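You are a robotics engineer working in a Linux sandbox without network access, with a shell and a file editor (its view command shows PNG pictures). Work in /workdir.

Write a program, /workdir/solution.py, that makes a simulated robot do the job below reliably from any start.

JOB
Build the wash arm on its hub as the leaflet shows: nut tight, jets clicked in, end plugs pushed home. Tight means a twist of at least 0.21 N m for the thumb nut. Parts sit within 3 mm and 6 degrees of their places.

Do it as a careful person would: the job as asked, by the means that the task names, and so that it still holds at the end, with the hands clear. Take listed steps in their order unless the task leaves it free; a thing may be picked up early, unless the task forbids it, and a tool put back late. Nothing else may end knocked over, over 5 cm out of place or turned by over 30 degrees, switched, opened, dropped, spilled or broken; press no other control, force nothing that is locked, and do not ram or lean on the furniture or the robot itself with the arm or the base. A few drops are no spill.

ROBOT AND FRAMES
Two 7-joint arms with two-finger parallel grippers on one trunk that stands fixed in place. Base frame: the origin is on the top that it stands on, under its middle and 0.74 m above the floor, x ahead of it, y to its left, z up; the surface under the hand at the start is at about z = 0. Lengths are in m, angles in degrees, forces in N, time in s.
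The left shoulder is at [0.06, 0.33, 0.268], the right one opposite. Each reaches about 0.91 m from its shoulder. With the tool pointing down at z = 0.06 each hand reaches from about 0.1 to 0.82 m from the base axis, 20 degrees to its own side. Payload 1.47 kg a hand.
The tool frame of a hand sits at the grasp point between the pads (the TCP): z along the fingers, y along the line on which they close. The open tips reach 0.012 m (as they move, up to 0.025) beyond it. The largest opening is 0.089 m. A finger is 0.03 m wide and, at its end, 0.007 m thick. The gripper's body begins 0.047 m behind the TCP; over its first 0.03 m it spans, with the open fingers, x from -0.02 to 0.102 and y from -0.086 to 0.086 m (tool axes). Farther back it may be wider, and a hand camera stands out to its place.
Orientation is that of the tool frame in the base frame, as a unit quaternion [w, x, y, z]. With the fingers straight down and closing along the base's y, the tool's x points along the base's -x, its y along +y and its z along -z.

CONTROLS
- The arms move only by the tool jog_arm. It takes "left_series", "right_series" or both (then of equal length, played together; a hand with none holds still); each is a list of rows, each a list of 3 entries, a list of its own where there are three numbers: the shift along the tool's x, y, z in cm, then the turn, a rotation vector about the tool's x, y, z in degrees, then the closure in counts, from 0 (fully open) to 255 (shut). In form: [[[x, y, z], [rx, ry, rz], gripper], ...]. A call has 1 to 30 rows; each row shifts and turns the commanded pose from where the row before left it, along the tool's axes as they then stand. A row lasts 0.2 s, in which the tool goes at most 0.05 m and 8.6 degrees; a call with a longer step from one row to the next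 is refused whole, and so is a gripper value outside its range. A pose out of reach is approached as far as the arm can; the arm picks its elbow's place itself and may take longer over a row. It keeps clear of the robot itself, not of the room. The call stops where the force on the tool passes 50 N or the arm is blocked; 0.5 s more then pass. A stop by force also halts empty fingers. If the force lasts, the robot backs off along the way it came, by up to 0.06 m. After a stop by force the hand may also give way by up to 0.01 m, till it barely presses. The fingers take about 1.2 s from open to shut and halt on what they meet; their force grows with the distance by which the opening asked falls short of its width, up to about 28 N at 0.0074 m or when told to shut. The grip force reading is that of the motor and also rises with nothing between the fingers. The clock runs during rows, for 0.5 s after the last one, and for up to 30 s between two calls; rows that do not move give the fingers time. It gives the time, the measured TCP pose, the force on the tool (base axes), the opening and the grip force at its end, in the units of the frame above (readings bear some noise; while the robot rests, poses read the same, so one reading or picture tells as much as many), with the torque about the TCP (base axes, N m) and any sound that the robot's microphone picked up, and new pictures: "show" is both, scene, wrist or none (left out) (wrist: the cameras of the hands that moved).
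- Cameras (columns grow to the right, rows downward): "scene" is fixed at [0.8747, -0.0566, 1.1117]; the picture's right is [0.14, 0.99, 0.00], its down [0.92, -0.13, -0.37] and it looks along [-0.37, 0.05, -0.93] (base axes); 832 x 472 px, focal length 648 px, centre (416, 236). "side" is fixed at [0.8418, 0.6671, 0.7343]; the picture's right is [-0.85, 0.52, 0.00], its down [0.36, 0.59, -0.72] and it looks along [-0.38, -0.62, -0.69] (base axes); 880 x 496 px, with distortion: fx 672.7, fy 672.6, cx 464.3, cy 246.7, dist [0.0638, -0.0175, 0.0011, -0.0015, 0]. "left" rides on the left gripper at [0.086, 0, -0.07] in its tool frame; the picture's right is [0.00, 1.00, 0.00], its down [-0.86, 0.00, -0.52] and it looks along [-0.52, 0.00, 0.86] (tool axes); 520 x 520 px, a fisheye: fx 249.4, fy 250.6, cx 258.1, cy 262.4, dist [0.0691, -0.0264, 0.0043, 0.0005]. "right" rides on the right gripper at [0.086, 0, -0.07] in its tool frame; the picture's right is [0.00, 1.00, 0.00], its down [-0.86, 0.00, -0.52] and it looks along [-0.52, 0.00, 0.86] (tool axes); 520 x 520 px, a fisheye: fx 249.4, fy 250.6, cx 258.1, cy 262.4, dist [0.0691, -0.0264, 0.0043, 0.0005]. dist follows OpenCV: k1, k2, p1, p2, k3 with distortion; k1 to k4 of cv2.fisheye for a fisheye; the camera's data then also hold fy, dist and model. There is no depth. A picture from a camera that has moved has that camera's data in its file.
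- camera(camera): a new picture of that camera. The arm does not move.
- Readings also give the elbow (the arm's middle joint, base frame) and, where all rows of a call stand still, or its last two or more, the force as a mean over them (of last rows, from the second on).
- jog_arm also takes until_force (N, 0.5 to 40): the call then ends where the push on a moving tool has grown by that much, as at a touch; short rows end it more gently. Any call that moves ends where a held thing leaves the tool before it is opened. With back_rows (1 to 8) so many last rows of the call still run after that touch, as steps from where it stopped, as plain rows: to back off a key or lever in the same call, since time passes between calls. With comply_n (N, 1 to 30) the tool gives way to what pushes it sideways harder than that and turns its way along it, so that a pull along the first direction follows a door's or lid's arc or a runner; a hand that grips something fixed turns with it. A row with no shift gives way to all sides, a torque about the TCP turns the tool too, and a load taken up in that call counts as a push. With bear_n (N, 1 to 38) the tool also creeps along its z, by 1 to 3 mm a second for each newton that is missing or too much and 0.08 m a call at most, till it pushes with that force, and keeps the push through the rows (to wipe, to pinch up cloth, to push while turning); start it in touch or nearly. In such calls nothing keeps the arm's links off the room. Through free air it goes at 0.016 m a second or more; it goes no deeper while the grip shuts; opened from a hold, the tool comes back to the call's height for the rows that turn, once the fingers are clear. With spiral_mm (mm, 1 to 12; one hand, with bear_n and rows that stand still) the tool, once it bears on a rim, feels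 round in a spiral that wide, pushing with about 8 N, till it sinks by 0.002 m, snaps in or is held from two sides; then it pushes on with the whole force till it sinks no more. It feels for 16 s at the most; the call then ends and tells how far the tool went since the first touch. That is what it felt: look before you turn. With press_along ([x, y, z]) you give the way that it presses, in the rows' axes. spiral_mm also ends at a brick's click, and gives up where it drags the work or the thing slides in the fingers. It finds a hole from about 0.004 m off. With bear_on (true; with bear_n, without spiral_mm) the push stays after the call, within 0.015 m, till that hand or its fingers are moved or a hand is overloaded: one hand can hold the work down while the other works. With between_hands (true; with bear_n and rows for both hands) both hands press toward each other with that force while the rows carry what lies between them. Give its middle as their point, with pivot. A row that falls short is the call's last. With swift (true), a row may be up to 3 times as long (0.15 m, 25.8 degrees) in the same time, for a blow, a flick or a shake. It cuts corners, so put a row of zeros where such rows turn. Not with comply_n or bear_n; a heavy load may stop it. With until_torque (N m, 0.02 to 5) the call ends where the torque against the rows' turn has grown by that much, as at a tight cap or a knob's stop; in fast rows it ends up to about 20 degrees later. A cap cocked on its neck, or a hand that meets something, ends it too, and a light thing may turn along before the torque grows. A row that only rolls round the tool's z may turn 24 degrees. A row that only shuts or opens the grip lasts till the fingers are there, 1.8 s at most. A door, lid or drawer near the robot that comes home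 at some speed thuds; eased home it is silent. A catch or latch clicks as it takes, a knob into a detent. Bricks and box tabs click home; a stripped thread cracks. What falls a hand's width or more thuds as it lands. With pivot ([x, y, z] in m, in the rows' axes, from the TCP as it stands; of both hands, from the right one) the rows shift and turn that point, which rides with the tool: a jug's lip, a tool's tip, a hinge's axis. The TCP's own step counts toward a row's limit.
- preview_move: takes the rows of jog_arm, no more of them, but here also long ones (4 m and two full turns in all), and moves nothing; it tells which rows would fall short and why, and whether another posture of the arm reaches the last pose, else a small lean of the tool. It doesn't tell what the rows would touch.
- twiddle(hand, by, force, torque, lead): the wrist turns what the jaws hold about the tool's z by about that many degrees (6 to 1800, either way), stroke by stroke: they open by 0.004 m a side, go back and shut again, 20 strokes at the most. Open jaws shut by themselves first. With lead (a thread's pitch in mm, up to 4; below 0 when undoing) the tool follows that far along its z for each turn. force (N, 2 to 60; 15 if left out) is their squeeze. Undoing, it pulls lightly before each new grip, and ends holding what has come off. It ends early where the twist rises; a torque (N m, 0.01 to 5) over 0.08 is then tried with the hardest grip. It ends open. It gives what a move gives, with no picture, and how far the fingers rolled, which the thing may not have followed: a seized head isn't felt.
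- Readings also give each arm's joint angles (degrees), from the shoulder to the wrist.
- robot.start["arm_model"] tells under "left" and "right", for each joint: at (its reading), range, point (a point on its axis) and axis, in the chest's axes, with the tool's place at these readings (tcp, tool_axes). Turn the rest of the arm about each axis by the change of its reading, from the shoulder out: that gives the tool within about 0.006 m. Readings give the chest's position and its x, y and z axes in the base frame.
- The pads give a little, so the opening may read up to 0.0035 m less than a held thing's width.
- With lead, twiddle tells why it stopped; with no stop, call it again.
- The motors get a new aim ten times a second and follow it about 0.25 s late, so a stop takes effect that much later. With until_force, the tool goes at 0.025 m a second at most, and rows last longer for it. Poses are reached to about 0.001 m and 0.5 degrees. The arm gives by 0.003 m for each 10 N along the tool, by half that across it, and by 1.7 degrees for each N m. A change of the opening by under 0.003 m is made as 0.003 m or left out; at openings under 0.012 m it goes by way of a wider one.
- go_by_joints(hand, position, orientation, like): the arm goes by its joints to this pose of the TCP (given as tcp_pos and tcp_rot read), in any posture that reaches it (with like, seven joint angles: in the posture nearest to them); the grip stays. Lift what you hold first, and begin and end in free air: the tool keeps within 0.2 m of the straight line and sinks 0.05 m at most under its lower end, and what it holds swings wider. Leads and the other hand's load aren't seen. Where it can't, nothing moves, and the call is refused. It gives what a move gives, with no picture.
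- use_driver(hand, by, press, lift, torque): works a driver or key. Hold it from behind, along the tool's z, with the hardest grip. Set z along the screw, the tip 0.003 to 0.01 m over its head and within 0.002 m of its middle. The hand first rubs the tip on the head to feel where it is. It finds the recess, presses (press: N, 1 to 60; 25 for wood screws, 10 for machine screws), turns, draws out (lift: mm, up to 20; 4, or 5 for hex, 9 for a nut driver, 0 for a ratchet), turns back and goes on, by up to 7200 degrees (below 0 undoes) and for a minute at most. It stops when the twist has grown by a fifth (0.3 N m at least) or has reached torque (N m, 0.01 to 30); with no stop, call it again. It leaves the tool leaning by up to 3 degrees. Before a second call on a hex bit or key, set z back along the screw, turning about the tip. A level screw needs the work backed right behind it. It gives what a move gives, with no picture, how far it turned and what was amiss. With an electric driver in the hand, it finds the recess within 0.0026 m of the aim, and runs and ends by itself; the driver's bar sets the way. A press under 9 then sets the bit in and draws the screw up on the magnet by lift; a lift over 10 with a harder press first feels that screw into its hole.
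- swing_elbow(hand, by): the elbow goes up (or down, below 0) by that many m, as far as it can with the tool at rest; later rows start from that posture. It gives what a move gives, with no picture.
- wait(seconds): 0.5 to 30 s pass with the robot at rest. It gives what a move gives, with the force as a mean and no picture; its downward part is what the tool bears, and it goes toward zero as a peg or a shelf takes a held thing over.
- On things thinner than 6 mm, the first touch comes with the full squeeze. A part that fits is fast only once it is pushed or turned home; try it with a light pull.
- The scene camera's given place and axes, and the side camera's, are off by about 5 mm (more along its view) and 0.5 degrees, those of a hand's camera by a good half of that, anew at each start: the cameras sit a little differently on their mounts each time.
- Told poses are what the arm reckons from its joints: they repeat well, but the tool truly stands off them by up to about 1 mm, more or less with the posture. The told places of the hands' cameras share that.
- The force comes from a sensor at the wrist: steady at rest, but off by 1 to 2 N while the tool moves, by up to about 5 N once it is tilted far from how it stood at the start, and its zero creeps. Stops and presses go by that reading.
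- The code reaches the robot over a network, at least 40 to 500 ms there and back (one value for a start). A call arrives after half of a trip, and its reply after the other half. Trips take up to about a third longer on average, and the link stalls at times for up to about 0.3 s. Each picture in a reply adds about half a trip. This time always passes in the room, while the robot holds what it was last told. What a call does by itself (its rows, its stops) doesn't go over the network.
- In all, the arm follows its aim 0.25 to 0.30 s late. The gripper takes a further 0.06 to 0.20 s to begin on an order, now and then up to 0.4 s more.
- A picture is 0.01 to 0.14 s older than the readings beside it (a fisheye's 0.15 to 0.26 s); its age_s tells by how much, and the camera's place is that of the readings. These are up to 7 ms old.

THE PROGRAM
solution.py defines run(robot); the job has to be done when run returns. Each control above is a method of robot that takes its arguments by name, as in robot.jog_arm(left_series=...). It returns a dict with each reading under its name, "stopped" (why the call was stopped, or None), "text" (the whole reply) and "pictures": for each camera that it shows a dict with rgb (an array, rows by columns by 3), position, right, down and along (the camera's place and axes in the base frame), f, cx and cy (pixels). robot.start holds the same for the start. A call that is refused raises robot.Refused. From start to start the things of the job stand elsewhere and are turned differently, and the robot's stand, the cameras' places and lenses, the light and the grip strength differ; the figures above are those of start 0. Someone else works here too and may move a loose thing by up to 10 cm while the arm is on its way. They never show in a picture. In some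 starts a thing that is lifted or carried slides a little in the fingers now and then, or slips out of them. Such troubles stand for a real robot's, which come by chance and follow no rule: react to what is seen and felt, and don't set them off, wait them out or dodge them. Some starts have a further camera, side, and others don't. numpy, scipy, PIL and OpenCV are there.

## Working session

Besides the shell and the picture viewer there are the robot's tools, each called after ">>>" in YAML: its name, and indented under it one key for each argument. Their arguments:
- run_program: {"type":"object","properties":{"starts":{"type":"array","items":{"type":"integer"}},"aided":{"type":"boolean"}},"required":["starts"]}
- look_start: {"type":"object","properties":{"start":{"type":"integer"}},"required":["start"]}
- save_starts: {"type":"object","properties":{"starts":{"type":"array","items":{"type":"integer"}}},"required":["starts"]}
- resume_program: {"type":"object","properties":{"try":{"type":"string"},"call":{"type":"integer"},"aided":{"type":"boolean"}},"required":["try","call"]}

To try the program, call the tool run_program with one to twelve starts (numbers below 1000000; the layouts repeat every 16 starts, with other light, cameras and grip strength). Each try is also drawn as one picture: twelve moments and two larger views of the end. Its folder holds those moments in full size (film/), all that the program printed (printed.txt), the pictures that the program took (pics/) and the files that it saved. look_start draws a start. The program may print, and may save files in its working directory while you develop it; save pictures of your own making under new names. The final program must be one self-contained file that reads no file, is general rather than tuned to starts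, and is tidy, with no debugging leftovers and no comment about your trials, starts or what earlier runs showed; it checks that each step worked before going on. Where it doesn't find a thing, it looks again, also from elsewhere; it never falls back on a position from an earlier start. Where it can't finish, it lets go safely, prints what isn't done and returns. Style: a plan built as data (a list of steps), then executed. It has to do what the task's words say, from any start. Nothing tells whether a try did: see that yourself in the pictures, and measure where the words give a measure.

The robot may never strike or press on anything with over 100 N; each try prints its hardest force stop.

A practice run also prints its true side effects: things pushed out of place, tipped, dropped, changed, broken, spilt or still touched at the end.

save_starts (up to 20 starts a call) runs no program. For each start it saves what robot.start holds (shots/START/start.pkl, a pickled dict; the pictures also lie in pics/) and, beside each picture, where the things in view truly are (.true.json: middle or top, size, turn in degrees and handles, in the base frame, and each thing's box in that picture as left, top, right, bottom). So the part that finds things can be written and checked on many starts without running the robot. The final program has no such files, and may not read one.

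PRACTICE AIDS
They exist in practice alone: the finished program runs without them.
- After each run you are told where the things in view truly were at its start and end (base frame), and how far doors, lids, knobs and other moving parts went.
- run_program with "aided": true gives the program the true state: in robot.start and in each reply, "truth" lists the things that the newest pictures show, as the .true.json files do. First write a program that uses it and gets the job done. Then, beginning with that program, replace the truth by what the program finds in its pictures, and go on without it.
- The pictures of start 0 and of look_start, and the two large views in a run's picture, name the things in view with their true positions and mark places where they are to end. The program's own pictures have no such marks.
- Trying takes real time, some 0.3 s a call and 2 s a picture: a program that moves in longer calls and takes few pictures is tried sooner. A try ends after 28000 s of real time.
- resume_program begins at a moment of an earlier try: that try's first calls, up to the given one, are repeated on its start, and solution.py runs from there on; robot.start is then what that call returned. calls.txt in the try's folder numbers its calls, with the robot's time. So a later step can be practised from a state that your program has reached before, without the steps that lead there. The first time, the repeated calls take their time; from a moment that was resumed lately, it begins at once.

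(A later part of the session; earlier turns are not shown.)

```bash
cd /workdir; cat src/85_skills.py src/90_plan.py
```

```text
# ---------------------------------------------------------------- handling the parts

NUT_TORQUE, NUT_LEAD = 0.3, 1.25


def take(bench, part, plan):
    """Picks a loose part up by the route that plan gives, and gives the hand."""
    hand = approach(bench, plan, lambda hand, views: sight_part(bench, part, views))
    route = hand.taking_route = hand.route
    if hand.feel(route.tool, 4) > 2.5 * MM:
        raise Setback(f"the fingers met something on their way to the {part.kind}")
    hand.open_to(0)
    if hand.opening < 5 * MM:
        raise Setback(f"the fingers missed the {part.kind}")
    held = inverse(hand.pose) @ tidied(part)
    bench.things.remove(part)
    hand.load = part.at(moved(held, -held[1, 3] * Y))
    leave(hand)
    return hand


def release(hand):
    """Lets go, draws back, and gives the view from the route's lookout."""
    route = hand.route
    hand.open_to(max(route.opening, hand.opening + 4 * MM))
    leave(hand)
    return hand.look(route.lookout)


def lay_down(bench, route):
    if not route:
        raise Setback("there is no room to lay the part down")
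    hand = start_on(bench, route)
    hand.move(route.hover)
    hand.feel(moved(route.tool, -3 * MM * Z), 3)
    part = carried(hand.pose, hand.load)[0]
    bench.last_seen[part.kind] = part.place
    bench.things.append(part)
    sight_part(bench, part, [release(hand)])


def regrip(bench, part):
    """Lays an awkward part on a free spot: more handily if it can be held squarely, else as it comes."""
    def plan_pinch():
        return plan_transfer(bench, part, rough_grips(bench, part),
                             lambda hand, load: plan_setting_aside(bench, hand, load, part.place))

    if plan_regrip(bench, part):
        hand = take(bench, part, lambda: plan_regrip(bench, part))
        lay_down(bench, plan_laying(bench, hand, hand.load, part))
    else:
        hand = take(bench, part, plan_pinch)
        lay_down(bench, plan_setting_aside(bench, hand, hand.load, part.place))


def swing_until(bench, feasible):
    """Turns the wash arm on its hub by the least angle that makes something feasible; False if none does."""
    if ARM not in bench.short:
        return False
    works = lru_cache(None)(lambda degrees: bool(feasible(bench.swung(degrees))))
    for margin, degrees in product((10, 0), sorted(range(-170, 171, 10), key=abs)[1:]):
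        if all(works(degrees + error) for error in (0, -margin, margin)) and plan_swing(bench, degrees):
            hand = approach(bench, lambda: plan_swing(bench, degrees), lambda hand, views: sight_hub(bench, views))
            if hand.feel(hand.route.tool, 4) > 3 * MM:
                raise Setback("the fingers met something on their way to the boss")
            hand.open_to(0)
            hand.move(turned(hand.aim, Z, degrees))
            bench.hub = bench.swung(degrees).hub
            hand.open_to(hand.route.opening)
            leave(hand)
            return True
    return False


def fetch(bench, seat):
    """Takes a part for the seat so that it can be seated, and gives the hand."""
    seen_closely = []
    for _ in range(7):
        parts = sorted(bench.known(seat.kind) or seek(bench, seat.kind), key=lambda part: -tilt(tidied(part)))
        handy = [part for part in parts if lies_handily(bench, part)]
        for part in handy:
            if plan_fetch(bench, part, seat):
                hand = take(bench, part, lambda: plan_fetch(bench, part, seat))
                if abs(hand.opening - hand.taking_route.width) > 4 * MM:
                    raise Setback(f"the {part.kind} sits askew in the fingers")
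                hand.load.pose = pointed(hand.load.pose, unit(hand.load.pose[:3, 2] * (1, 0, 1)))
                return hand
        if parts[0] not in seen_closely:
            seen_closely.append(parts[0])
            sight_part(bench, parts[0], views_of(bench, parts[0].place, 0.07))
        elif not (handy and swing_until(bench, lambda swung: plan_fetch(swung, handy[0], seat))):
            regrip(bench, parts[0])
    raise Setback(f"the {seat.kind} cannot be taken the right way")


def next_try(offsets, misses):
    """Of the offsets from where the mouth was seen, the index of the likeliest one after these misses."""
    chances = np.exp(-length(offsets) / (1.0 * MM))
    for miss in misses:
        chances *= 1 - 0.98 * np.exp(-(length(offsets - miss) / (0.9 * MM)) ** 2)
    return chances.argmax()


def insert(bench, hand, seat):
    """Slips the held part into its seat as far as it goes lightly; where it meets the rim, it is lifted and tried close by."""
    def probe(reach, force):
        hand.feel(moved(entry, -reach * outward), force)
        return (origin(entry) - origin(hand.pose)) @ outward

    sink = 5 * MM if seat in PLUG_SEATS else seat.mouth - seat.loose
    misses, seen = [], np.zeros(3)
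    for _ in range(18):
        held = hand.pose @ hand.load.pose
        goal = min(seat_poses(bench, seat), key=lambda pose: apart(pose, held)[1])
        entry, outward = goal @ shift(z=sink) @ inverse(hand.load.pose), goal[:3, 2]
        misses, seen = misses * int(length(origin(entry) - seen) < 1.5 * MM), origin(entry)
        offsets = hand.snapped(seen + grid(4 * MM, 0.5 * MM) @ goal[:3, :3].T) - seen
        offsets -= np.outer(offsets @ outward, outward)
        misses.append(offsets[next_try(offsets, misses)])
        entry = moved(entry, misses[-1])
        hand.move(moved(entry, max(3 * MM, (origin(hand.aim) - seen) @ outward) * outward))
        depth = probe(5 * MM, 6)
        if depth > 2.5 * MM and seat not in PLUG_SEATS:
            depth = probe(sink + 6 * MM, 10)
        if depth > sink + 4.5 * MM:
            raise Lost(f"the {seat.name} meets nothing at its place")
        if depth > sink - 2.5 * MM:
            return
        sight_seat(bench, seat, hand.look(moved(entry, (4 * MM - min(depth, 0)) * outward)))
        if depth < -1.5 * MM or 2.5 * MM < depth < 8 * MM:
            hand.load.pose = moved(hand.load.pose, depth * hand.load.pose[:3, 2])
        sight_load(hand)
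    raise Setback(f"the {seat.name} does not go in")


def fit_part(bench, seat):
    """Fetches a part and sets it in its seat."""
    def refresh(hand, views):
        sight_hub(bench, views)
        sight_seat(bench, seat, views[-1])
        sight_load(hand)
        bench.last_seen[seat.kind] = origin(hand.pose)

    hand = fetch(bench, seat)
    approach(bench, lambda: plan_seating(bench, hand, hand.load, seat, 2 * MM), refresh)
    unloaded = hand.steady_force()
    insert(bench, hand, seat)
    if seat in PLUG_SEATS:
        helper, helper_unloaded = touch_end(bench, opposite(seat), lambda: plan_end_push(bench, bench.other(hand), opposite(seat)))
        inward = -bench.seated(seat).pose[:3, 2]
        press([hand, helper], [inward, -inward], [unloaded, helper_unloaded], 0.04)
        leave(helper)
    bench.short[seat] = seat.loose
    if seat is ARM:
        place_hub(bench, carried(hand.pose, hand.load)[0])
    views = [release(hand)]
    sight_hub(bench, views)
    confirm(bench, seat, views)


def tighten(bench, seat):
    """Runs the nut down and twists it tight."""
    def refresh(hand, views):
        sight_hub(bench, views)
        sight_seat(bench, seat, views[-1])

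    hand = approach(bench, lambda: plan_from_above(bench, bench.seated(seat).place - 3 * MM * Z, 0.032, seat), refresh)
    if hand.feel(hand.route.tool, 4) > 3 * MM:
        raise Setback("the fingers met something on their way to the nut")
    for _ in range(4):
        reply = hand.call("twiddle", may_stop=True, hand=hand.side, by=1080, force=25, torque=NUT_TORQUE, lead=NUT_LEAD)
        bench.short[seat] = max(0.1 * MM, bench.short[seat] - reply["fingers rolled"] / 360 * NUT_LEAD * MM)
        if "torque asked" in (reply["stopped"] or ""):
            confirm(bench, seat, [release(hand)])
            bench.short[seat] = 0.0
            return
    raise Setback("the nut does not come tight")


def click_in(bench, seat):
    """Presses a jet down with the shut fingers, leaning toward the hub so that the hub does not tip."""
    hand = approach(bench, lambda: plan_from_above(bench, bench.seated(seat).place + 13 * MM * Z, 0),
                    lambda hand, views: sight_hub(bench, views))
    unloaded = hand.steady_force()
    if not 2 * MM < hand.feel(moved(hand.route.tool, -8 * MM * Z), 4) < 14 * MM:
        leave(hand)
        confirm(bench, seat, [])
        raise Setback(f"the fingers did not meet the {seat.name}")
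    press([hand], [unit(1.8 * level(bench.hub.place - bench.seated(seat).place) - Z)], [unloaded], 0.018)
    bench.short[seat] = 0.0


def touch_end(bench, seat, plan):
    """Sets a hand's shut fingers against an end of the wash arm; gives the hand and its reading in free air."""
    hand = approach(bench, plan, lambda hand, views: sight_hub(bench, views))
    unloaded = hand.steady_force()
    hand.feel(moved(hand.route.tool, -5 * MM * bench.seated(seat).pose[:3, 2]), 2.5)
    return hand, unloaded


def push_plugs_home(bench, *seats):
    """Squeezes the wash arm lengthwise between both hands, one on each plug."""
    if not plan_both_pushes(bench):
        swing_until(bench, plan_both_pushes)
    first, first_unloaded = touch_end(bench, seats[0], lambda: plan_both_pushes(bench))
    second, second_unloaded = touch_end(bench, seats[1], lambda: plan_end_push(bench, bench.other(first), seats[1]))
    press([first, second], [-bench.seated(seat).pose[:3, 2] for seat in seats], [first_unloaded, second_unloaded], 0.04)
    bench.short.update(dict.fromkeys(seats, 0.0))


def inspect(bench):
    """Looks along the finished wash arm for every part that can be seen on it."""
    for side in (0, 1):
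        views = views_of(bench, bench.seated(JET_SEATS[2 + side]).place, 0.15)
        sight_hub(bench, views)
        for seat in [NUT] + (JET_SEATS + PLUG_SEATS)[side::2]:
            confirm(bench, seat, views)


def let_go(bench):
    """Frees both hands from whatever they are at, and lays down what they hold."""
    for hand in bench.hands:
        if hand.route:
            bench.failed_routes.append(hand.route)
            if not hand.load:
                hand.open_to(hand.route.opening)
        leave(hand)
    for hand in bench.hands:
        if hand.load:
            aside = hand.load.kind != "arm" and plan_setting_aside(bench, hand, hand.load, origin(hand.pose))
            lay_down(bench, aside or hand.taking_route)


# ---------------------------------------------------------------- the plan

@dataclass(eq=False)
class Step:
    """One step of the job; it is done while its seats are filled and, if it says so, home."""
    name: str
    action: callable
    seats: tuple = ()
    home: bool = False

    def holds_on(self, bench):
        return all(seat in bench.short and not (self.home and bench.short[seat]) for seat in self.seats)


PLAN = [
    Step("check the hand cameras", get_ready),
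    Step("find the hub and the parts", survey),
    *(Step(f"fit the {seat.name}", fit_part, (seat,)) for seat in (RING, ARM, SPACER, NUT)),
    Step("tighten the thumb nut", tighten, (NUT,), home=True),
    *(Step(f"fit the {seat.name}", fit_part, (seat,)) for seat in JET_SEATS),
    *(Step(f"click in the {seat.name}", click_in, (seat,), home=True) for seat in JET_SEATS),
    *(Step(f"fit the {seat.name}", fit_part, (seat,)) for seat in PLUG_SEATS),
    Step("push both end plugs home", push_plugs_home, tuple(PLUG_SEATS), home=True),
    Step("look the wash arm over", inspect),
    Step("draw the hands clear", park),
]
TRIES_PER_STEP = 8


def attempt(name, action, *arguments):
    """Carries an action out, and gives the setback that it met, if any."""
    try:
        action(*arguments)
    except Setback as setback:
        print(f"Could not {name}: {setback}.")
        return setback
    return None


def carry_out(bench, step, look_first):
    if look_first and bench.hub:
        survey(bench)
    step.action(bench, *step.seats)
    for hand in bench.hands:
        leave(hand)


def run(robot):
    bench, finished, setbacks = Bench(robot), set(), Counter()
    lost = False
    while left := [step for step in PLAN if step not in finished or not step.holds_on(bench)]:
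        step = left[0]
        if setbacks[step] == TRIES_PER_STEP:
            attempt("draw the hands clear", park, bench)
            print("Not done:", "; ".join(step.name for step in left[:-1]))
            return
        setback = attempt(step.name, carry_out, bench, step, lost)
        if not setback or step.seats and step.holds_on(bench):
            finished.add(step)
        if setback:
            setbacks[step] += 1
            all(attempt("let go", let_go, bench) for _ in range(3))
        lost = isinstance(setback, Lost) or setback and setbacks[step] % 3 == 0
    print("The wash arm is built.")
```

```bash
cd /workdir; cat dev/log.py dev/data.py dev/lg.sh dev/t_plan.py dev/ed.py dev/build.sh
```

```text
# ======== development logging (not part of the final program)
import time as _t, pickle as _p, traceback as _tb
np.set_printoptions(precision=1, suppress=True, linewidth=200)
_K={'wash arm hub':'hub','wash arm':'arm','bearing ring':'ring','brass spacer':'spacer','thumb nut':'nut','red jet':'red jet','blue jet':'blue jet','end plug':'plug','green drying board':'board','yellow drying board':'rest','white serving board':'tray','wash arm leaflet':'leaflet'}
class _G: truth=[]; clock=0; calls=0; looks=[]; bench=None; f=open('log.txt','w'); t0=_t.time(); states={}; stop_after=None; limit=1e9
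class _Stop(Exception): pass
def L(*a): print(f'[{_G.calls} {_G.clock:.0f}s c{_t.process_time():.0f} r{_t.time()-_G.t0:.0f}]',*a,file=_G.f,flush=True)
def _err(th):
    T=[t for t in _G.truth if _K.get(t['name'])==th.kind]
    s=f'{th.kind} {th.place/MM} t{tilt(th.pose):.0f} h{heading(th.pose[:3,0 if th.kind not in SMALL_PARTS else 2]):.1f} s{th.score:.2f}'
    if not T: return s
    t=min(T,key=lambda t:length(np.array(t['centre'])-th.place)); e=(th.place-t['centre'])/MM
    return s+f' ERR{e[:2] if th.kind in TOPS else e} (t{t["tilt"]} y{t["yaw"]})'
def _th(t): return t and (t.kind,t.pose.copy(),t.score)
def _state(b): return dict(hub=_th(b.hub),things=[_th(t) for t in b.things],short={s.name:v for s,v in b.short.items()},mounts=[h.mount for h in b.hands],closures=[h.closure for h in b.hands],last_seen=dict(b.last_seen))
def _wrap(name,before=None,after=None,owner=None):
    f=getattr(owner,name) if owner else globals()[name]
    def g(*a,**k):
        if before: before(*a,**k)
        r=f(*a,**k)
        if after: after(r,*a,**k)
        return r
    setattr(owner,name,g) if owner else globals().__setitem__(name,g)
class _Robot:
    def __init__(s,r): s._r=r; s.start=r.start; s.Refused=r.Refused
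    def __getattr__(s,n):
        def f(**k):
            if _t.time()-_G.t0>_G.limit: raise _Stop()
            _G.calls+=1; r=getattr(s._r,n)(**k); _G.clock=r.get('clock',_G.clock)
            if r.get('truth') and r.get('pictures'): _G.truth=r['truth']
            x=' | '.join(l[:110] for l in r['text'].split('\n') if l.startswith(('heard','stopped','fingers')) )
            if r['stopped'] or x: L('    *',n,str(r['stopped'])[:70],x if not x.startswith('stopped') else '')
            return r
        return f
def _looked(v,h,target):
    d={k:x for k,x in h.picture.items() if k!='rgb'}
    _G.looks.append(dict(call=_G.calls,side=h.side,pic=d,sum=int(np.asarray(h.picture['rgb']).sum()),pose=v.pose,tool=v.pose@inverse(h.mount),opening=h.opening,load=_th(h.load),truth=_G.truth,state=_state(_G.bench)))
_wrap('look',after=_looked,owner=Hand)
_wrap('__init__',after=lambda r,b,robot:setattr(_G,'bench',b),owner=Bench)
_wrap('feel',after=lambda r,h,t,f:L(f'   feel {f} short {r/MM:.1f} F{h.force}'),owner=Hand)
_wrap('calibrate_mount',after=lambda r,p:L('  mount',(origin(r[0])-origin(NOMINAL_MOUNT))/MM,f'{r[1]:.2f}'))
_wrap('survey',after=lambda r,b:[L('  ',_err(t)) for t in [b.hub]+b.things])
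_wrap('start_on',before=lambda b,r:L(f'  route {r.hand.side} {origin(r.tool)/MM} z{r.tool[:3,2]} cam{heading(r.tool[:3,0]):.0f} w{r.width/MM:.0f} o{r.opening/MM:.0f} cost{r.cost:.1f} q{np.degrees(r.posture).round().astype(int)}'))
_wrap('sight_part',after=lambda r,b,p,v:L('   part',_err(p)))
_wrap('place_hub',after=lambda r,b,f:L('   hub',_err(f)))
_wrap('sight_load',after=lambda r,h:L(f'   load {h.load.place/MM} ax{100*h.load.pose[:3,2]}',_err(carried(h.pose,h.load)[0])))
_wrap('take',after=lambda h,*a:L(f'   took w{h.opening/MM:.1f} (plan {h.taking_route.width/MM:.1f}) load {h.load.place/MM} ax{100*h.load.pose[:3,2]}'))
_wrap('next_try',after=lambda i,o,m:L(f'   try {len(m)} {o[i]/MM}'))
_wrap('step_together',after=lambda r,hs,t:L('    push',*[f'{origin(h.pose)/MM} F{h.force}' for h in hs]))
_wrap('press',after=lambda r,*a:L('   pressed',r))
def _sits(r,b,seat,v): L('   sits',seat.name,r,_err(_G.rated))
_wrap('rated',after=lambda r,*a:setattr(_G,'rated',r))
_wrap('sits_in',after=_sits)
for _n in('regrip','swing_until','seek','lay_down','let_go'): _wrap(_n,before=(lambda n:lambda *a:L('  >',n))(_n))
def _step(b,step,*a):
    if _G.stop_after and _G.stop_after in step.name: raise _Stop()
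    L('STEP',step.name); _G.states[_G.calls]=(step.name,_state(b))
_wrap('carry_out',before=_step)
_init=Setback.__init__
def _sb(s,m): _init(s,m); L('SETBACK',m,'<',' < '.join(f.name for f in _tb.extract_stack()[-2:-12:-1] if f.name!='g'))
Setback.__init__=_sb
_run=run
def run(robot):
    try: _run(_Robot(robot))
    except _Stop: pass
    except Exception: L(_tb.format_exc()); print(_tb.format_exc()[-600:])
    L('END'); print(f'calls {_G.calls} clock {_G.clock:.0f} cpu {_t.process_time():.0f} real {_t.time()-_G.t0:.0f}')
    _p.dump(dict(looks=_G.looks,states=_G.states),open('looks.pkl','wb'))
import glob,os,pickle,sys,time,json
for _f in sorted(glob.glob('/workdir/src/[0-9]*.py')): exec(compile(open(_f).read(),_f,'exec'))
np.set_printoptions(precision=2,suppress=True,linewidth=170)
def rundir(s): return glob.glob(f'/workdir/runs/00[89]_start{s}')[0]
def raw(s,n): return pickle.load(open(f'{rundir(s)}/shot_{n}.pkl','rb'))
def names(s,pre): return sorted(f.split('shot_')[1][:-4] for f in glob.glob(f'{rundir(s)}/shot_{pre}*.pkl'))
def start(s): return pickle.load(open(f'/workdir/shots/{s}/start.pkl','rb'))
def toolpose(d):
    R=np.array([d['right'],d['down'],d['along']]).T@NOMINAL_MOUNT[:3,:3].T
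    return frame(Rotation.from_matrix(R).as_matrix(),d['read'][d['cam']+'_tcp_pos'])
_m={}
def mount(s,h):
    if (s,h) not in _m: _m[s,h]=calibrate_mount([raw(s,n) for n in names(s,'hub'+h[0])])[0]
    return _m[s,h]
def view(s,n):
    d=raw(s,n)
    if d['cam'] in('scene','side'): v=View(d)
    else:
        T=toolpose(d); v=View(d,T@mount(s,d['cam'])); v.mask(gripper(T,d['read'][d['cam']+'_grip_width'])[0].hulls())
    v.truth=d['truth']; v.name=n; return v
KIND={'wash arm hub':'hub','wash arm':'arm','bearing ring':'ring','brass spacer':'spacer','thumb nut':'nut','red jet':'red jet','blue jet':'blue jet','end plug':'plug','green drying board':'board','yellow drying board':'rest','white serving board':'tray','wash arm leaflet':'leaflet'}
def crop(v,things,size=240,pad=1.5,centre=None,label=''):
    t=things[0]; c=v.project(t.place if centre is None else centre); r=max(12,pad*t.shape.radius/length(t.place-v.eye)*v.focal[0]); k=size/(2*r)
    M=np.array([[k,0,size/2-k*c[0]],[0,k,size/2-k*c[1]]])
    im=np.ascontiguousarray((cv2.warpAffine(v.image*(0.6+0.4*v.usable[...,None]),M,(size,size),flags=cv2.INTER_CUBIC).clip(0,1)**0.8*255).astype(np.uint8)[...,::-1])
    for t in things:
        P,_=t.shape.edges(apply(inverse(t.pose),v.eye))
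        for u in v.project(apply(t.pose,P))@M[:,:2].T+M[:,2]:
            if 0<=u[0]<size-1 and 0<=u[1]<size-1: im[int(u[1]+.5),int(u[0]+.5)]=(255,255,0)
    cv2.putText(im,label,(2,11),0,0.38,(0,255,255),1); return im
def sheet(ims,cols,f='/workdir/tmp/a.png'):
    ims=list(ims)
    while len(ims)%cols: ims.append(np.zeros_like(ims[0]))
    cv2.imwrite(f,np.vstack([np.hstack(ims[i:i+cols]) for i in range(0,len(ims),cols)]))
def truths(v,kinds=None):
    out=[]
    for t in (v.truth if hasattr(v,'truth') else v):
        k=KIND.get(t['name'])
        if not k or (kinds and k not in kinds): continue
        c=np.array(t['centre'],float)
        if k in('hub','board','rest','tray'): c[2]=0
        th=Thing(k,flat(c,t['yaw']-(90 if k in('board','tray') else 0))); th.pose=flat(c,t['yaw']-90)@shift(.021)@turn(Y,60) if k=='leaflet' else th.pose; th.tilt=t['tilt']; th.yaw=t['yaw']; th.raw=t; out.append(th)
    return out
def alltruth(s):
    f=f'/workdir/tmp/truth{s%16}.pkl'
    if not os.path.exists(f):
        L=[]
        for p in sorted(glob.glob(f'/workdir/shots/{s%16}/pics/*.true.json'),key=lambda p:'scene' not in p):
            tr=json.load(open(p)); tr=[x for x in tr.values() if isinstance(x,list)][0]
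            have={t['name'] for t in L}; L+=[t for t in tr if t['name'] not in have]
        for n in names(s%16,''):
            have={t['name'] for t in L}; L+=[t for t in raw(s%16,n)['truth'] if t['name'] not in have]
        pickle.dump(L,open(f,'wb'))
    return pickle.load(open(f,'rb'))
_lk={}
def looks(run):
    if run not in _lk:
        d=pickle.load(open(f'/workdir/runs/{run}/looks.pkl','rb')); sums={}
        for f in glob.glob(f'/workdir/runs/{run}/pics/*.png'):
            if 'left' in f or 'right' in f: sums[int(cv2.imread(f).sum())]=f
        for l in d['looks']: l['file']=sums.get(l['sum'])
        _lk[run]={l['call']:l for l in d['looks']}
    return _lk[run]
def lpic(l): return dict(l['pic'],rgb=cv2.imread(l['file'])[...,::-1].copy())
def lview(run,call,mask=True):
    l=looks(run)[call]; v=View(lpic(l),l['pose']); v.truth=l['truth']; v.l=l; v.load=l['load'] and Thing(*l['load'])
    if mask: v.mask(h for t in gripper(l['tool'],l['opening'])[:1]+carried(l['tool'],v.load) for h in t.hulls())
    return v
class R: pass
def lbench(run,call):
    r=R(); r.start=start(int(run.split('start')[1])%16); b=Bench(r); s=looks(run)[call]['state']
    b.hub=s['hub'] and Thing(*s['hub']); b.things=[Thing(*t) for t in s['things']]; b.short={x:s['short'][x.name] for x in SEATS if x.name in s['short']}
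    for h,m in zip(b.hands,s['mounts']): h.mount=m
    return b
def bare(t):
    s=copy(t.shape); s.edges=lambda e:(np.zeros((0,3)),0); return Thing(t.kind,t.pose,shape=s)
def whole(v,things=(),label=''):
    im=np.ascontiguousarray(((v.image*(0.65+0.35*v.usable[...,None])).clip(0,1)**0.8*255).astype(np.uint8)[...,::-1])
    for t in things:
        for u in v.project(t.edges(v.eye)[0]):
            if 0<=u[0]<im.shape[1]-1 and 0<=u[1]<im.shape[0]-1: im[int(u[1]+.5),int(u[0]+.5)]=(255,255,0)
    cv2.putText(im,label,(2,11),0,0.38,(0,255,255),1); return im
#!/bin/sh
# lg.sh RUN_startS [grep pattern]  -> compact log
sed -E 's/^\[([0-9]+) ([0-9]+)s c[0-9]+ r[0-9]+\]/\1/; s/ +/ /g; s/\[ /[/g; s/ \]/]/g; s/ < carry_out.*//; s/\* jog_arm stopped in row.*changed by as.*/*touch/' /workdir/runs/$1/log.txt | grep -E "${2:-.}" | cut -c1-170
exec(open('/workdir/dev/data.py').read())
class R: pass
def world(s):
    f=f'/workdir/tmp/world{s}.pkl'
    r=R(); r.start=start(s); b=Bench(r)
    if not os.path.exists(f):
        T=truths(alltruth(s),['board','hub','rest','tray','leaflet','arm'])
        if not any(t.kind=='leaflet' for t in T): T+=truths([dict(name='wash arm leaflet',centre=[.097,-.661,.133],yaw=77,tilt=0)])
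        bd=[t for t in T if t.kind=='board'][0]; V=[view(s,n) for n in('sv0','sv1')]
        T+=find_parts(Counter(x.kind for x in SEATS),bd.place,.26,V,T)
        pickle.dump([(t.kind,t.pose,t.score) for t in T],open(f,'wb'))
    T=[Thing(*t) for t in pickle.load(open(f,'rb'))]
    b.hub=[t.at(flat(t.place)) for t in T if t.kind=='hub'][0]; b.things=[t for t in T if t.kind!='hub']
    for h in b.hands: put(h,PARKED)
    return b
def put(h,q): h.readings[h.side+'_joint angles']=np.degrees(q)
def D(r): return '-' if not r else f'{r.hand.side[0]}{r.cost:.1f}'
def travel(b,r):
    o=b.other(r.hand); put(o,PARKED); r.hand.readings[r.hand.side+'_grip_width']=r.opening
    try: n=len(plan_joint_path(b,r.hand,r.posture))
    except Setback: n='X'
    put(r.hand,r.posture); return f'{D(r)}/{n}'
def swing(b,feas):
    works=lru_cache(None)(lambda d: bool(feas(b.swung(d))))
    for m,d in product((10,0),sorted(range(-170,171,10),key=abs)[1:]):
        if all(works(d+e) for e in(0,-m,m)) and plan_swing(b,d):
            b.hub=b.swung(d).hub; print(f'SW{d}{"" if m else "!"}',end=' '); return True
if __name__=='__main__':
  for s in eval(sys.argv[1]):
    b=world(s); t0=time.time(); print(s,dict(b.missing()) or '',end=' ')
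    for seat in SEATS:
        parts=sorted(b.known(seat.kind),key=lambda p:-tilt(tidied(p))); print('|',seat.kind[:3],end=' ')
        t1=time.time()
        for _ in range(5):
            if not parts: break
            handy=[p for p in parts if lies_handily(b,p)]
            r,p=next(((r,p) for p in handy for r in [plan_fetch(b,p,seat)] if r),(None,None))
            if r:
                print(f't{tilt(tidied(p)):.0f}',travel(b,r),end=' '); b.things.remove(p); r.hand.load=p.at(inverse(r.tool)@tidied(p))
                r2=plan_seating(b,r.hand,r.hand.load,seat); print(travel(b,r2),end=' ',flush=True)
                if seat is ARM: place_hub(b,carried(r2.tool,r.hand.load)[0]); print(f'yaw{heading(b.hub.pose[:3,0]):.0f}',end=' ')
                r.hand.load=None; break
            if handy and ARM in b.short and swing(b,lambda w:plan_fetch(w,handy[0],seat)): continue
            p=parts[0]; r=plan_regrip(b,p); print(f'REGRIP(t{tilt(tidied(p)):.0f})',end='')
            if r: load=p.at(inverse(r.tool)@tidied(p)); r2=plan_laying(b,r.hand,load,p)
            else:
                print('rough',end=''); r=plan_transfer(b,p,rough_grips(b,p),lambda h,l:plan_setting_aside(b,h,l,p.place))
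                if not r: print(' FAIL',end=' '); b.things.remove(p); break
                load=p.at(inverse(r.tool)@tidied(p)); r2=plan_setting_aside(b,r.hand,load,p.place); print(f' w{r.width/MM:.0f} x{load.pose[0,3]/MM:.0f}',end='')
            p.pose=r2.tool@load.pose; p.pose=flat(p.place) if p.kind in('ring','spacer') else pointed(p.pose,unit(level(p.pose[:3,2]))) if p.kind=='plug' and tilt(p.pose)<150 else p.pose; p.pose=moved(p.pose,settled(p,np.zeros((1,3)),[])[0]); print(' ',end='')
        b.short[seat]=0.
        if time.time()-t1>25: print(f'<{time.time()-t1:.0f}s>',end=' ')
    if not plan_both_pushes(b): swing(b,plan_both_pushes)
    print('| push',D(plan_both_pushes(b)),f'{time.time()-t0:.0f}s',flush=True)
import glob
def sub(n,a,b,all=False):
    f=glob.glob(f'/workdir/src/{n}_*.py')[0] if isinstance(n,int) else n
    s=open(f).read(); assert a in s,(f,a); assert all or s.count(a)==1,('many',f,a); open(f,'w').write(s.replace(a,b))
def redef(n,name,text):
    """replace a top-level def/class"""
    import re
    f=glob.glob(f'/workdir/src/{n}_*.py')[0]; s=open(f).read()
    m=re.search(r'^(def|class) '+name+r'\b.*?\n\n\n',s,re.S|re.M); assert m,name
    open(f,'w').write(s[:m.start()]+(text.strip('\n')+'\n\n\n' if text.strip() else '')+s[m.end():])
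#!/bin/sh
cd /workdir; cat src/[0-9]*.py $@ > solution.py
```

```bash
cd /workdir; dev/lg.sh 018_start0 | awk '/STEP fit the first end plug/{p=1} p' | grep -vE "^[0-9]+ push" | head -120
```

```text
407 STEP fit the first end plug
407 route right [399.7 165. 70.] z[0. -0. -1.] cam90 w75 o89 cost0.4 q[56 16 0 110 0 54 -33]
413 part plug [399.4 194.8 28.6] t90 h-90.4 s1.32 ERR[-0.6 -0.2 -0.4] (t0 y-90.0)
413 > swing_until
413 route right [423.8 -94. 73.] z[0. -0. -1.] cam38 w42 o56 cost0.3 q[39 -14 1 139 0 55 2]
417 hub rotor [424.8 -94.4 0.] t0 h39.5 s0.54
418 hub rotor [424.3 -94.5 0.] t0 h39.4 s0.48
420 feel 4 short 0.9 F[0. 0. -0.1]
424 route left [399.3 171.8 44.4] z[0. -0. -1.] cam-90 w29 o43 cost1.1 q[20 -5 -5 138 -1 47 -74]
428 part plug [399.8 195.1 28.5] t90 h-89.1 s1.33 ERR[-0.2 0.1 -0.5] (t0 y-90.0)
429 part plug [399.7 195.2 28.5] t90 h-89.6 s1.19 ERR[-0.3 0.2 -0.5] (t0 y-90.0)
431 feel 4 short 0.5 F[-0.4 0.3 0.3]
433 took w29.9 (plan 28.5) load [-23.3 0. 15.9] ax[100. 0.5 -0.]
433 route left [491.4 84.7 70.9] z[0. -0. -1.] cam69 w29 o43 cost0.8 q[31 20 -1 106 0 54 100]
435 hub rotor [425.4 -94.4 -0.] t0 h70.4 s0.47
435 hub rotor [426.2 -94.1 0.] t0 h70.6 s0.39
435 load [-23.3 -0.1 14.5] ax[100. -0. -0.3] plug [524.5 31.2 126.8] t90 h69.1 s0.51 ERR[0.5 0.2 0.8] (t0 y68.0)
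436 hub rotor [425.3 -94.5 0.] t0 h70.4 s0.47
436 hub rotor [425.3 -94.5 0.] t0 h70.4 s0.00
436 load [-23.3 -0.1 14.1] ax[100. 0. 0.6] plug [493. 97.6 54.7] t91 h70.6 s0.59 ERR[-0. -0.4 0.7] (t0 y70.0)
438 try 0 [-0. 0. -0.3]
440 *touch
440 feel 6 short 24.5 F[-0.2 1.4 0.1]
441 hub rotor [425.3 -94.5 0.] t0 h70.4 s0.00
441 load [-42.8 -0.1 15.] ax[98.3 -0. -18.2] plug [483.8 70.4 54.4] t79 h70.1 s0.33 ERR[-7.2 -18.6 0.4] (t1 y69.0)
441 try 0 [0.4 -0.1 -0.3]
443 feel 6 short 3.6 F[0.9 5.2 0.4]
444 hub rotor [425.3 -94.5 0.] t0 h70.4 s0.00
444 load [-42.8 -0.1 18.3] ax[92.8 -0. -37.2] plug [483.9 69.6 51.7] t79 h70.2 s0.41 ERR[-7.1 -18.4 0.7] (t10 y70.0)
444 try 0 [-0.1 0. -0.]
446 feel 6 short 4.1 F[1.3 6.1 -0.4]
447 hub rotor [424.9 -95.1 0.] t0 h70.4 s0.63
447 load [-42.8 -0.1 18.5] ax[92.1 -0. -39.] plug [481.8 66.8 54.8] t89 h70.0 s0.40 ERR[-6.2 -18.2 4.8] (t22 y69.0)
447 try 1 [0.9 -0.3 -0.3]
449 feel 6 short 5.9 F[0.5 3.6 -0.1]
450 hub rotor [424.2 -96.5 0.] t0 h70.6 s0.66
450 load [-42.8 -0.1 17.8] ax[92.8 -0. -37.2] plug [485.7 73. 54.7] t91 h70.5 s0.39 ERR[-6.3 -18. 4.7] (t23 y70.0)
450 try 0 [-0.3 0.1 -0.]
452 *touch
452 feel 6 short 6.0 F[-0.3 1.4 -0.2]
453 hub rotor [423.5 -97. 0.] t0 h70.9 s0.82
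453 load [-42.8 -0.1 16.4] ax[92.3 -0. -38.5] plug [479.8 67.4 56.2] t89 h70.5 s0.39 ERR[-6.2 -17.6 6.2] (t22 y70.0)
453 try 0 [-0.1 0. -0.2]
455 feel 6 short 7.2 F[1. 6.2 0.4]
456 hub rotor [424.6 -94. -0.] t0 h71.0 s0.50
456 load [-44.7 -0.1 16.] ax[92.7 -0. -37.5] plug [481.2 70.7 55.4] t91 h71.1 s0.35 ERR[-6.8 -19.3 7.4] (t23 y71.0)
456 try 0 [-0.1 0. -0.1]
458 feel 6 short 3.7 F[0.3 3.8 -0.8]
459 hub rotor [424. -95.4 0.] t0 h71.1 s0.66
459 load [-44.7 -0.1 19.9] ax[92.3 -0. -38.4] plug [481.8 70.5 51.1] t90 h71.1 s0.39 ERR[-7.2 -20.5 4.1] (t22 y71.0)
459 try 0 [-0.4 0.1 0.4]
461 feel 6 short 4.1 F[0.6 4.9 -0.2]
462 hub rotor [423.9 -96. 0.] t0 h71.0 s0.59
462 load [-44.7 -0.1 19.9] ax[92.4 -0. -38.2] plug [480.4 70.9 54.9] t90 h71.4 s0.40 ERR[-6.6 -20.1 3.9] (t23 y71.0)
462 try 1 [0.5 -0.2 -0.3]
464 *touch
464 feel 6 short 5.8 F[-0.3 1.2 -0.3]
465 hub rotor [423.3 -97.8 0.] t0 h71.1 s0.65
465 load [-44.7 -0.1 19.3] ax[92.9 -0. -37.] plug [480.5 70.1 55.9] t91 h70.9 s0.39 ERR[-7.5 -19.9 4.9] (t23 y70.0)
465 try 0 [-0.3 0.1 0.1]
467 *touch
467 feel 6 short 5.0 F[-0.7 0.9 -0.2]
468 hub rotor [422.9 -97.6 -0.] t0 h71.5 s0.70
468 load [-44.7 -0.1 19.1] ax[93.4 -0. -35.8] plug [476.7 65.4 55.1] t91 h70.4 s0.37 ERR[-7.3 -20.6 4.1] (t22 y70.0)
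468 try 0 [0.5 -0.2 0.2]
470 feel 6 short 6.2 F[0.9 5.4 -0.9]
471 hub rotor [422.6 -97.7 0.] t0 h71.7 s0.70
471 load [-44.7 -0.1 18.8] ax[94.3 -0. -33.4] plug [480.5 72. 55.8] t92 h71.5 s0.46 ERR[-6.5 -20. 4.8] (t21 y71.0)
471 try 0 [0.3 -0.1 0.5]
473 *touch
473 feel 6 short 4.9 F[-0.6 0.4 -0.3]
474 hub rotor [422.9 -96.8 -0.] t0 h71.7 s0.82
474 load [-44.7 -0.1 19.1] ax[94. -0. -34.1] plug [475.6 66.3 55.1] t90 h71.1 s0.45 ERR[-7.4 -19.7 3.1] (t20 y71.0)
474 try 1 [-0.5 0.2 -0.8]
476 feel 6 short 5.0 F[0.4 4.8 -1.1]
477 hub rotor [423. -96.2 -0.] t0 h71.7 s0.64
477 load [-44.7 -0.1 19.2] ax[93.7 -0. -34.8] plug [478.3 71.4 54.2] t89 h71.7 s0.37 ERR[-6.7 -20.6 3.2] (t20 y71.0)
477 try 2 [0.9 -0.3 -0.3]
479 *touch
479 feel 6 short 6.3 F[-0.4 1.3 -0.4]
480 hub rotor [422.4 -97.6 0.] t0 h71.9 s0.75
480 load [-44.7 -0.1 18.6] ax[94.6 -0. -32.4] plug [478.1 71.4 55.4] t92 h71.2 s0.42 ERR[-6.9 -20.6 4.4] (t21 y71.0)
480 try 0 [-0.1 0. -0.1]
482 *touch
482 feel 6 short 7.9 F[-0.5 1.4 -0.4]
483 hub rotor [422.9 -96.4 -0.] t0 h71.8 s0.84
483 load [-47.4 -0.1 21.4] ax[94.2 0. -33.6] plug [476.5 68.6 53.3] t89 h71.7 s0.44 ERR[-7.5 -23.4 2.3] (t19 y71.0)
483 try 0 [0.3 -0.1 -0.2]
485 feel 6 short 2.0 F[0.1 3.6 -0.4]
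485 route right [364.4 -274.1 71.4] z[0. -0. -1.] cam72 w0 o0 cost0.9 q[4 -20 -9 153 -4 47 -74]
489 hub rotor [423.4 -95. 0.] t0 h72.1 s0.56
490 hub rotor [425.8 -95.8 0.] t0 h71.3 s0.39
493 *touch
493 feel 2.5 short 2.4 F[-0.2 0.2 0.3]
508 SETBACK the push met no firm stop < press < fit_part
508 > let_go
510 > lay_down
510 route left [572.8 62.5 35.4] z[0. -0. -1.] cam0 w29 o43 cost0.2 q[34 22 0 102 0 56 34]
513 * go_by_joints None heard: thud
515 *touch
515 feel 3 short 29.9 F[-1.4 -1.5 -7.8]
518 part plug [511.4 112.5 10.5] t82 h-90.0 s0.88 ERR[-0.6 0.5 0.5] (t172 y-90.0)
518 STEP fit the first end plug
518 route left [399.3 287.4 44.3] z[0. 0. -1.] cam91 w29 o43 cost2.1 q[10 -6 4 139 1 47 103]
520 part plug [400.1 264.6 28.5] t90 h90.3 s1.27 ERR[0.1 -0.4 -0.5] (t0 y90.0)
521 part plug [400.1 264.5 28.5] t90 h90.3 s1.26 ERR[0.1 -0.5 -0.5] (t0 y90.0)
523 feel 4 short 0.2 F[-0.6 0.5 0.1]
525 took w29.9 (plan 28.5) load [-23.1 0. 15.7] ax[100. -0.2 -0.3]
525 route left [487.1 85.2 70.6] z[0. -0. -1.] cam71 w29 o43 cost1.3 q[33 2 0 130 0 48 104]
527 SETBACK the hub is not where it was < sight_hub < refresh < approach < fit_part
527 > let_go
528 > lay_down
528 route left [390.7 74.3 27.2] z[0. -0. -1.] cam0 w29 o43 cost0.3 q[43 -3 4 136 0 47 47]
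531 *touch
531 feel 3 short 13.8 F[-1.2 1. 1.1]
534 part plug [366.2 75. 10.2] t83 h-1.6 s0.87 ERR[-0.8 -0. 0.2] (t8 y-2.0)
534 STEP fit the first end plug
536 route right [400.6 204.2 110.] z[0. -0. -1.] cam45 w75 o89 cost0.4 q[63 27 0 87 0 66 18]
540 route left [520.6 247.5 110.] z[-0. -0. -1.] cam-45 w75 o89 cost0.4 q[5 1 -4 123 0 57 -44]
543 SETBACK it found no way there; nothing moved < call < go_by_joints < go < start_on < views_of < survey
```

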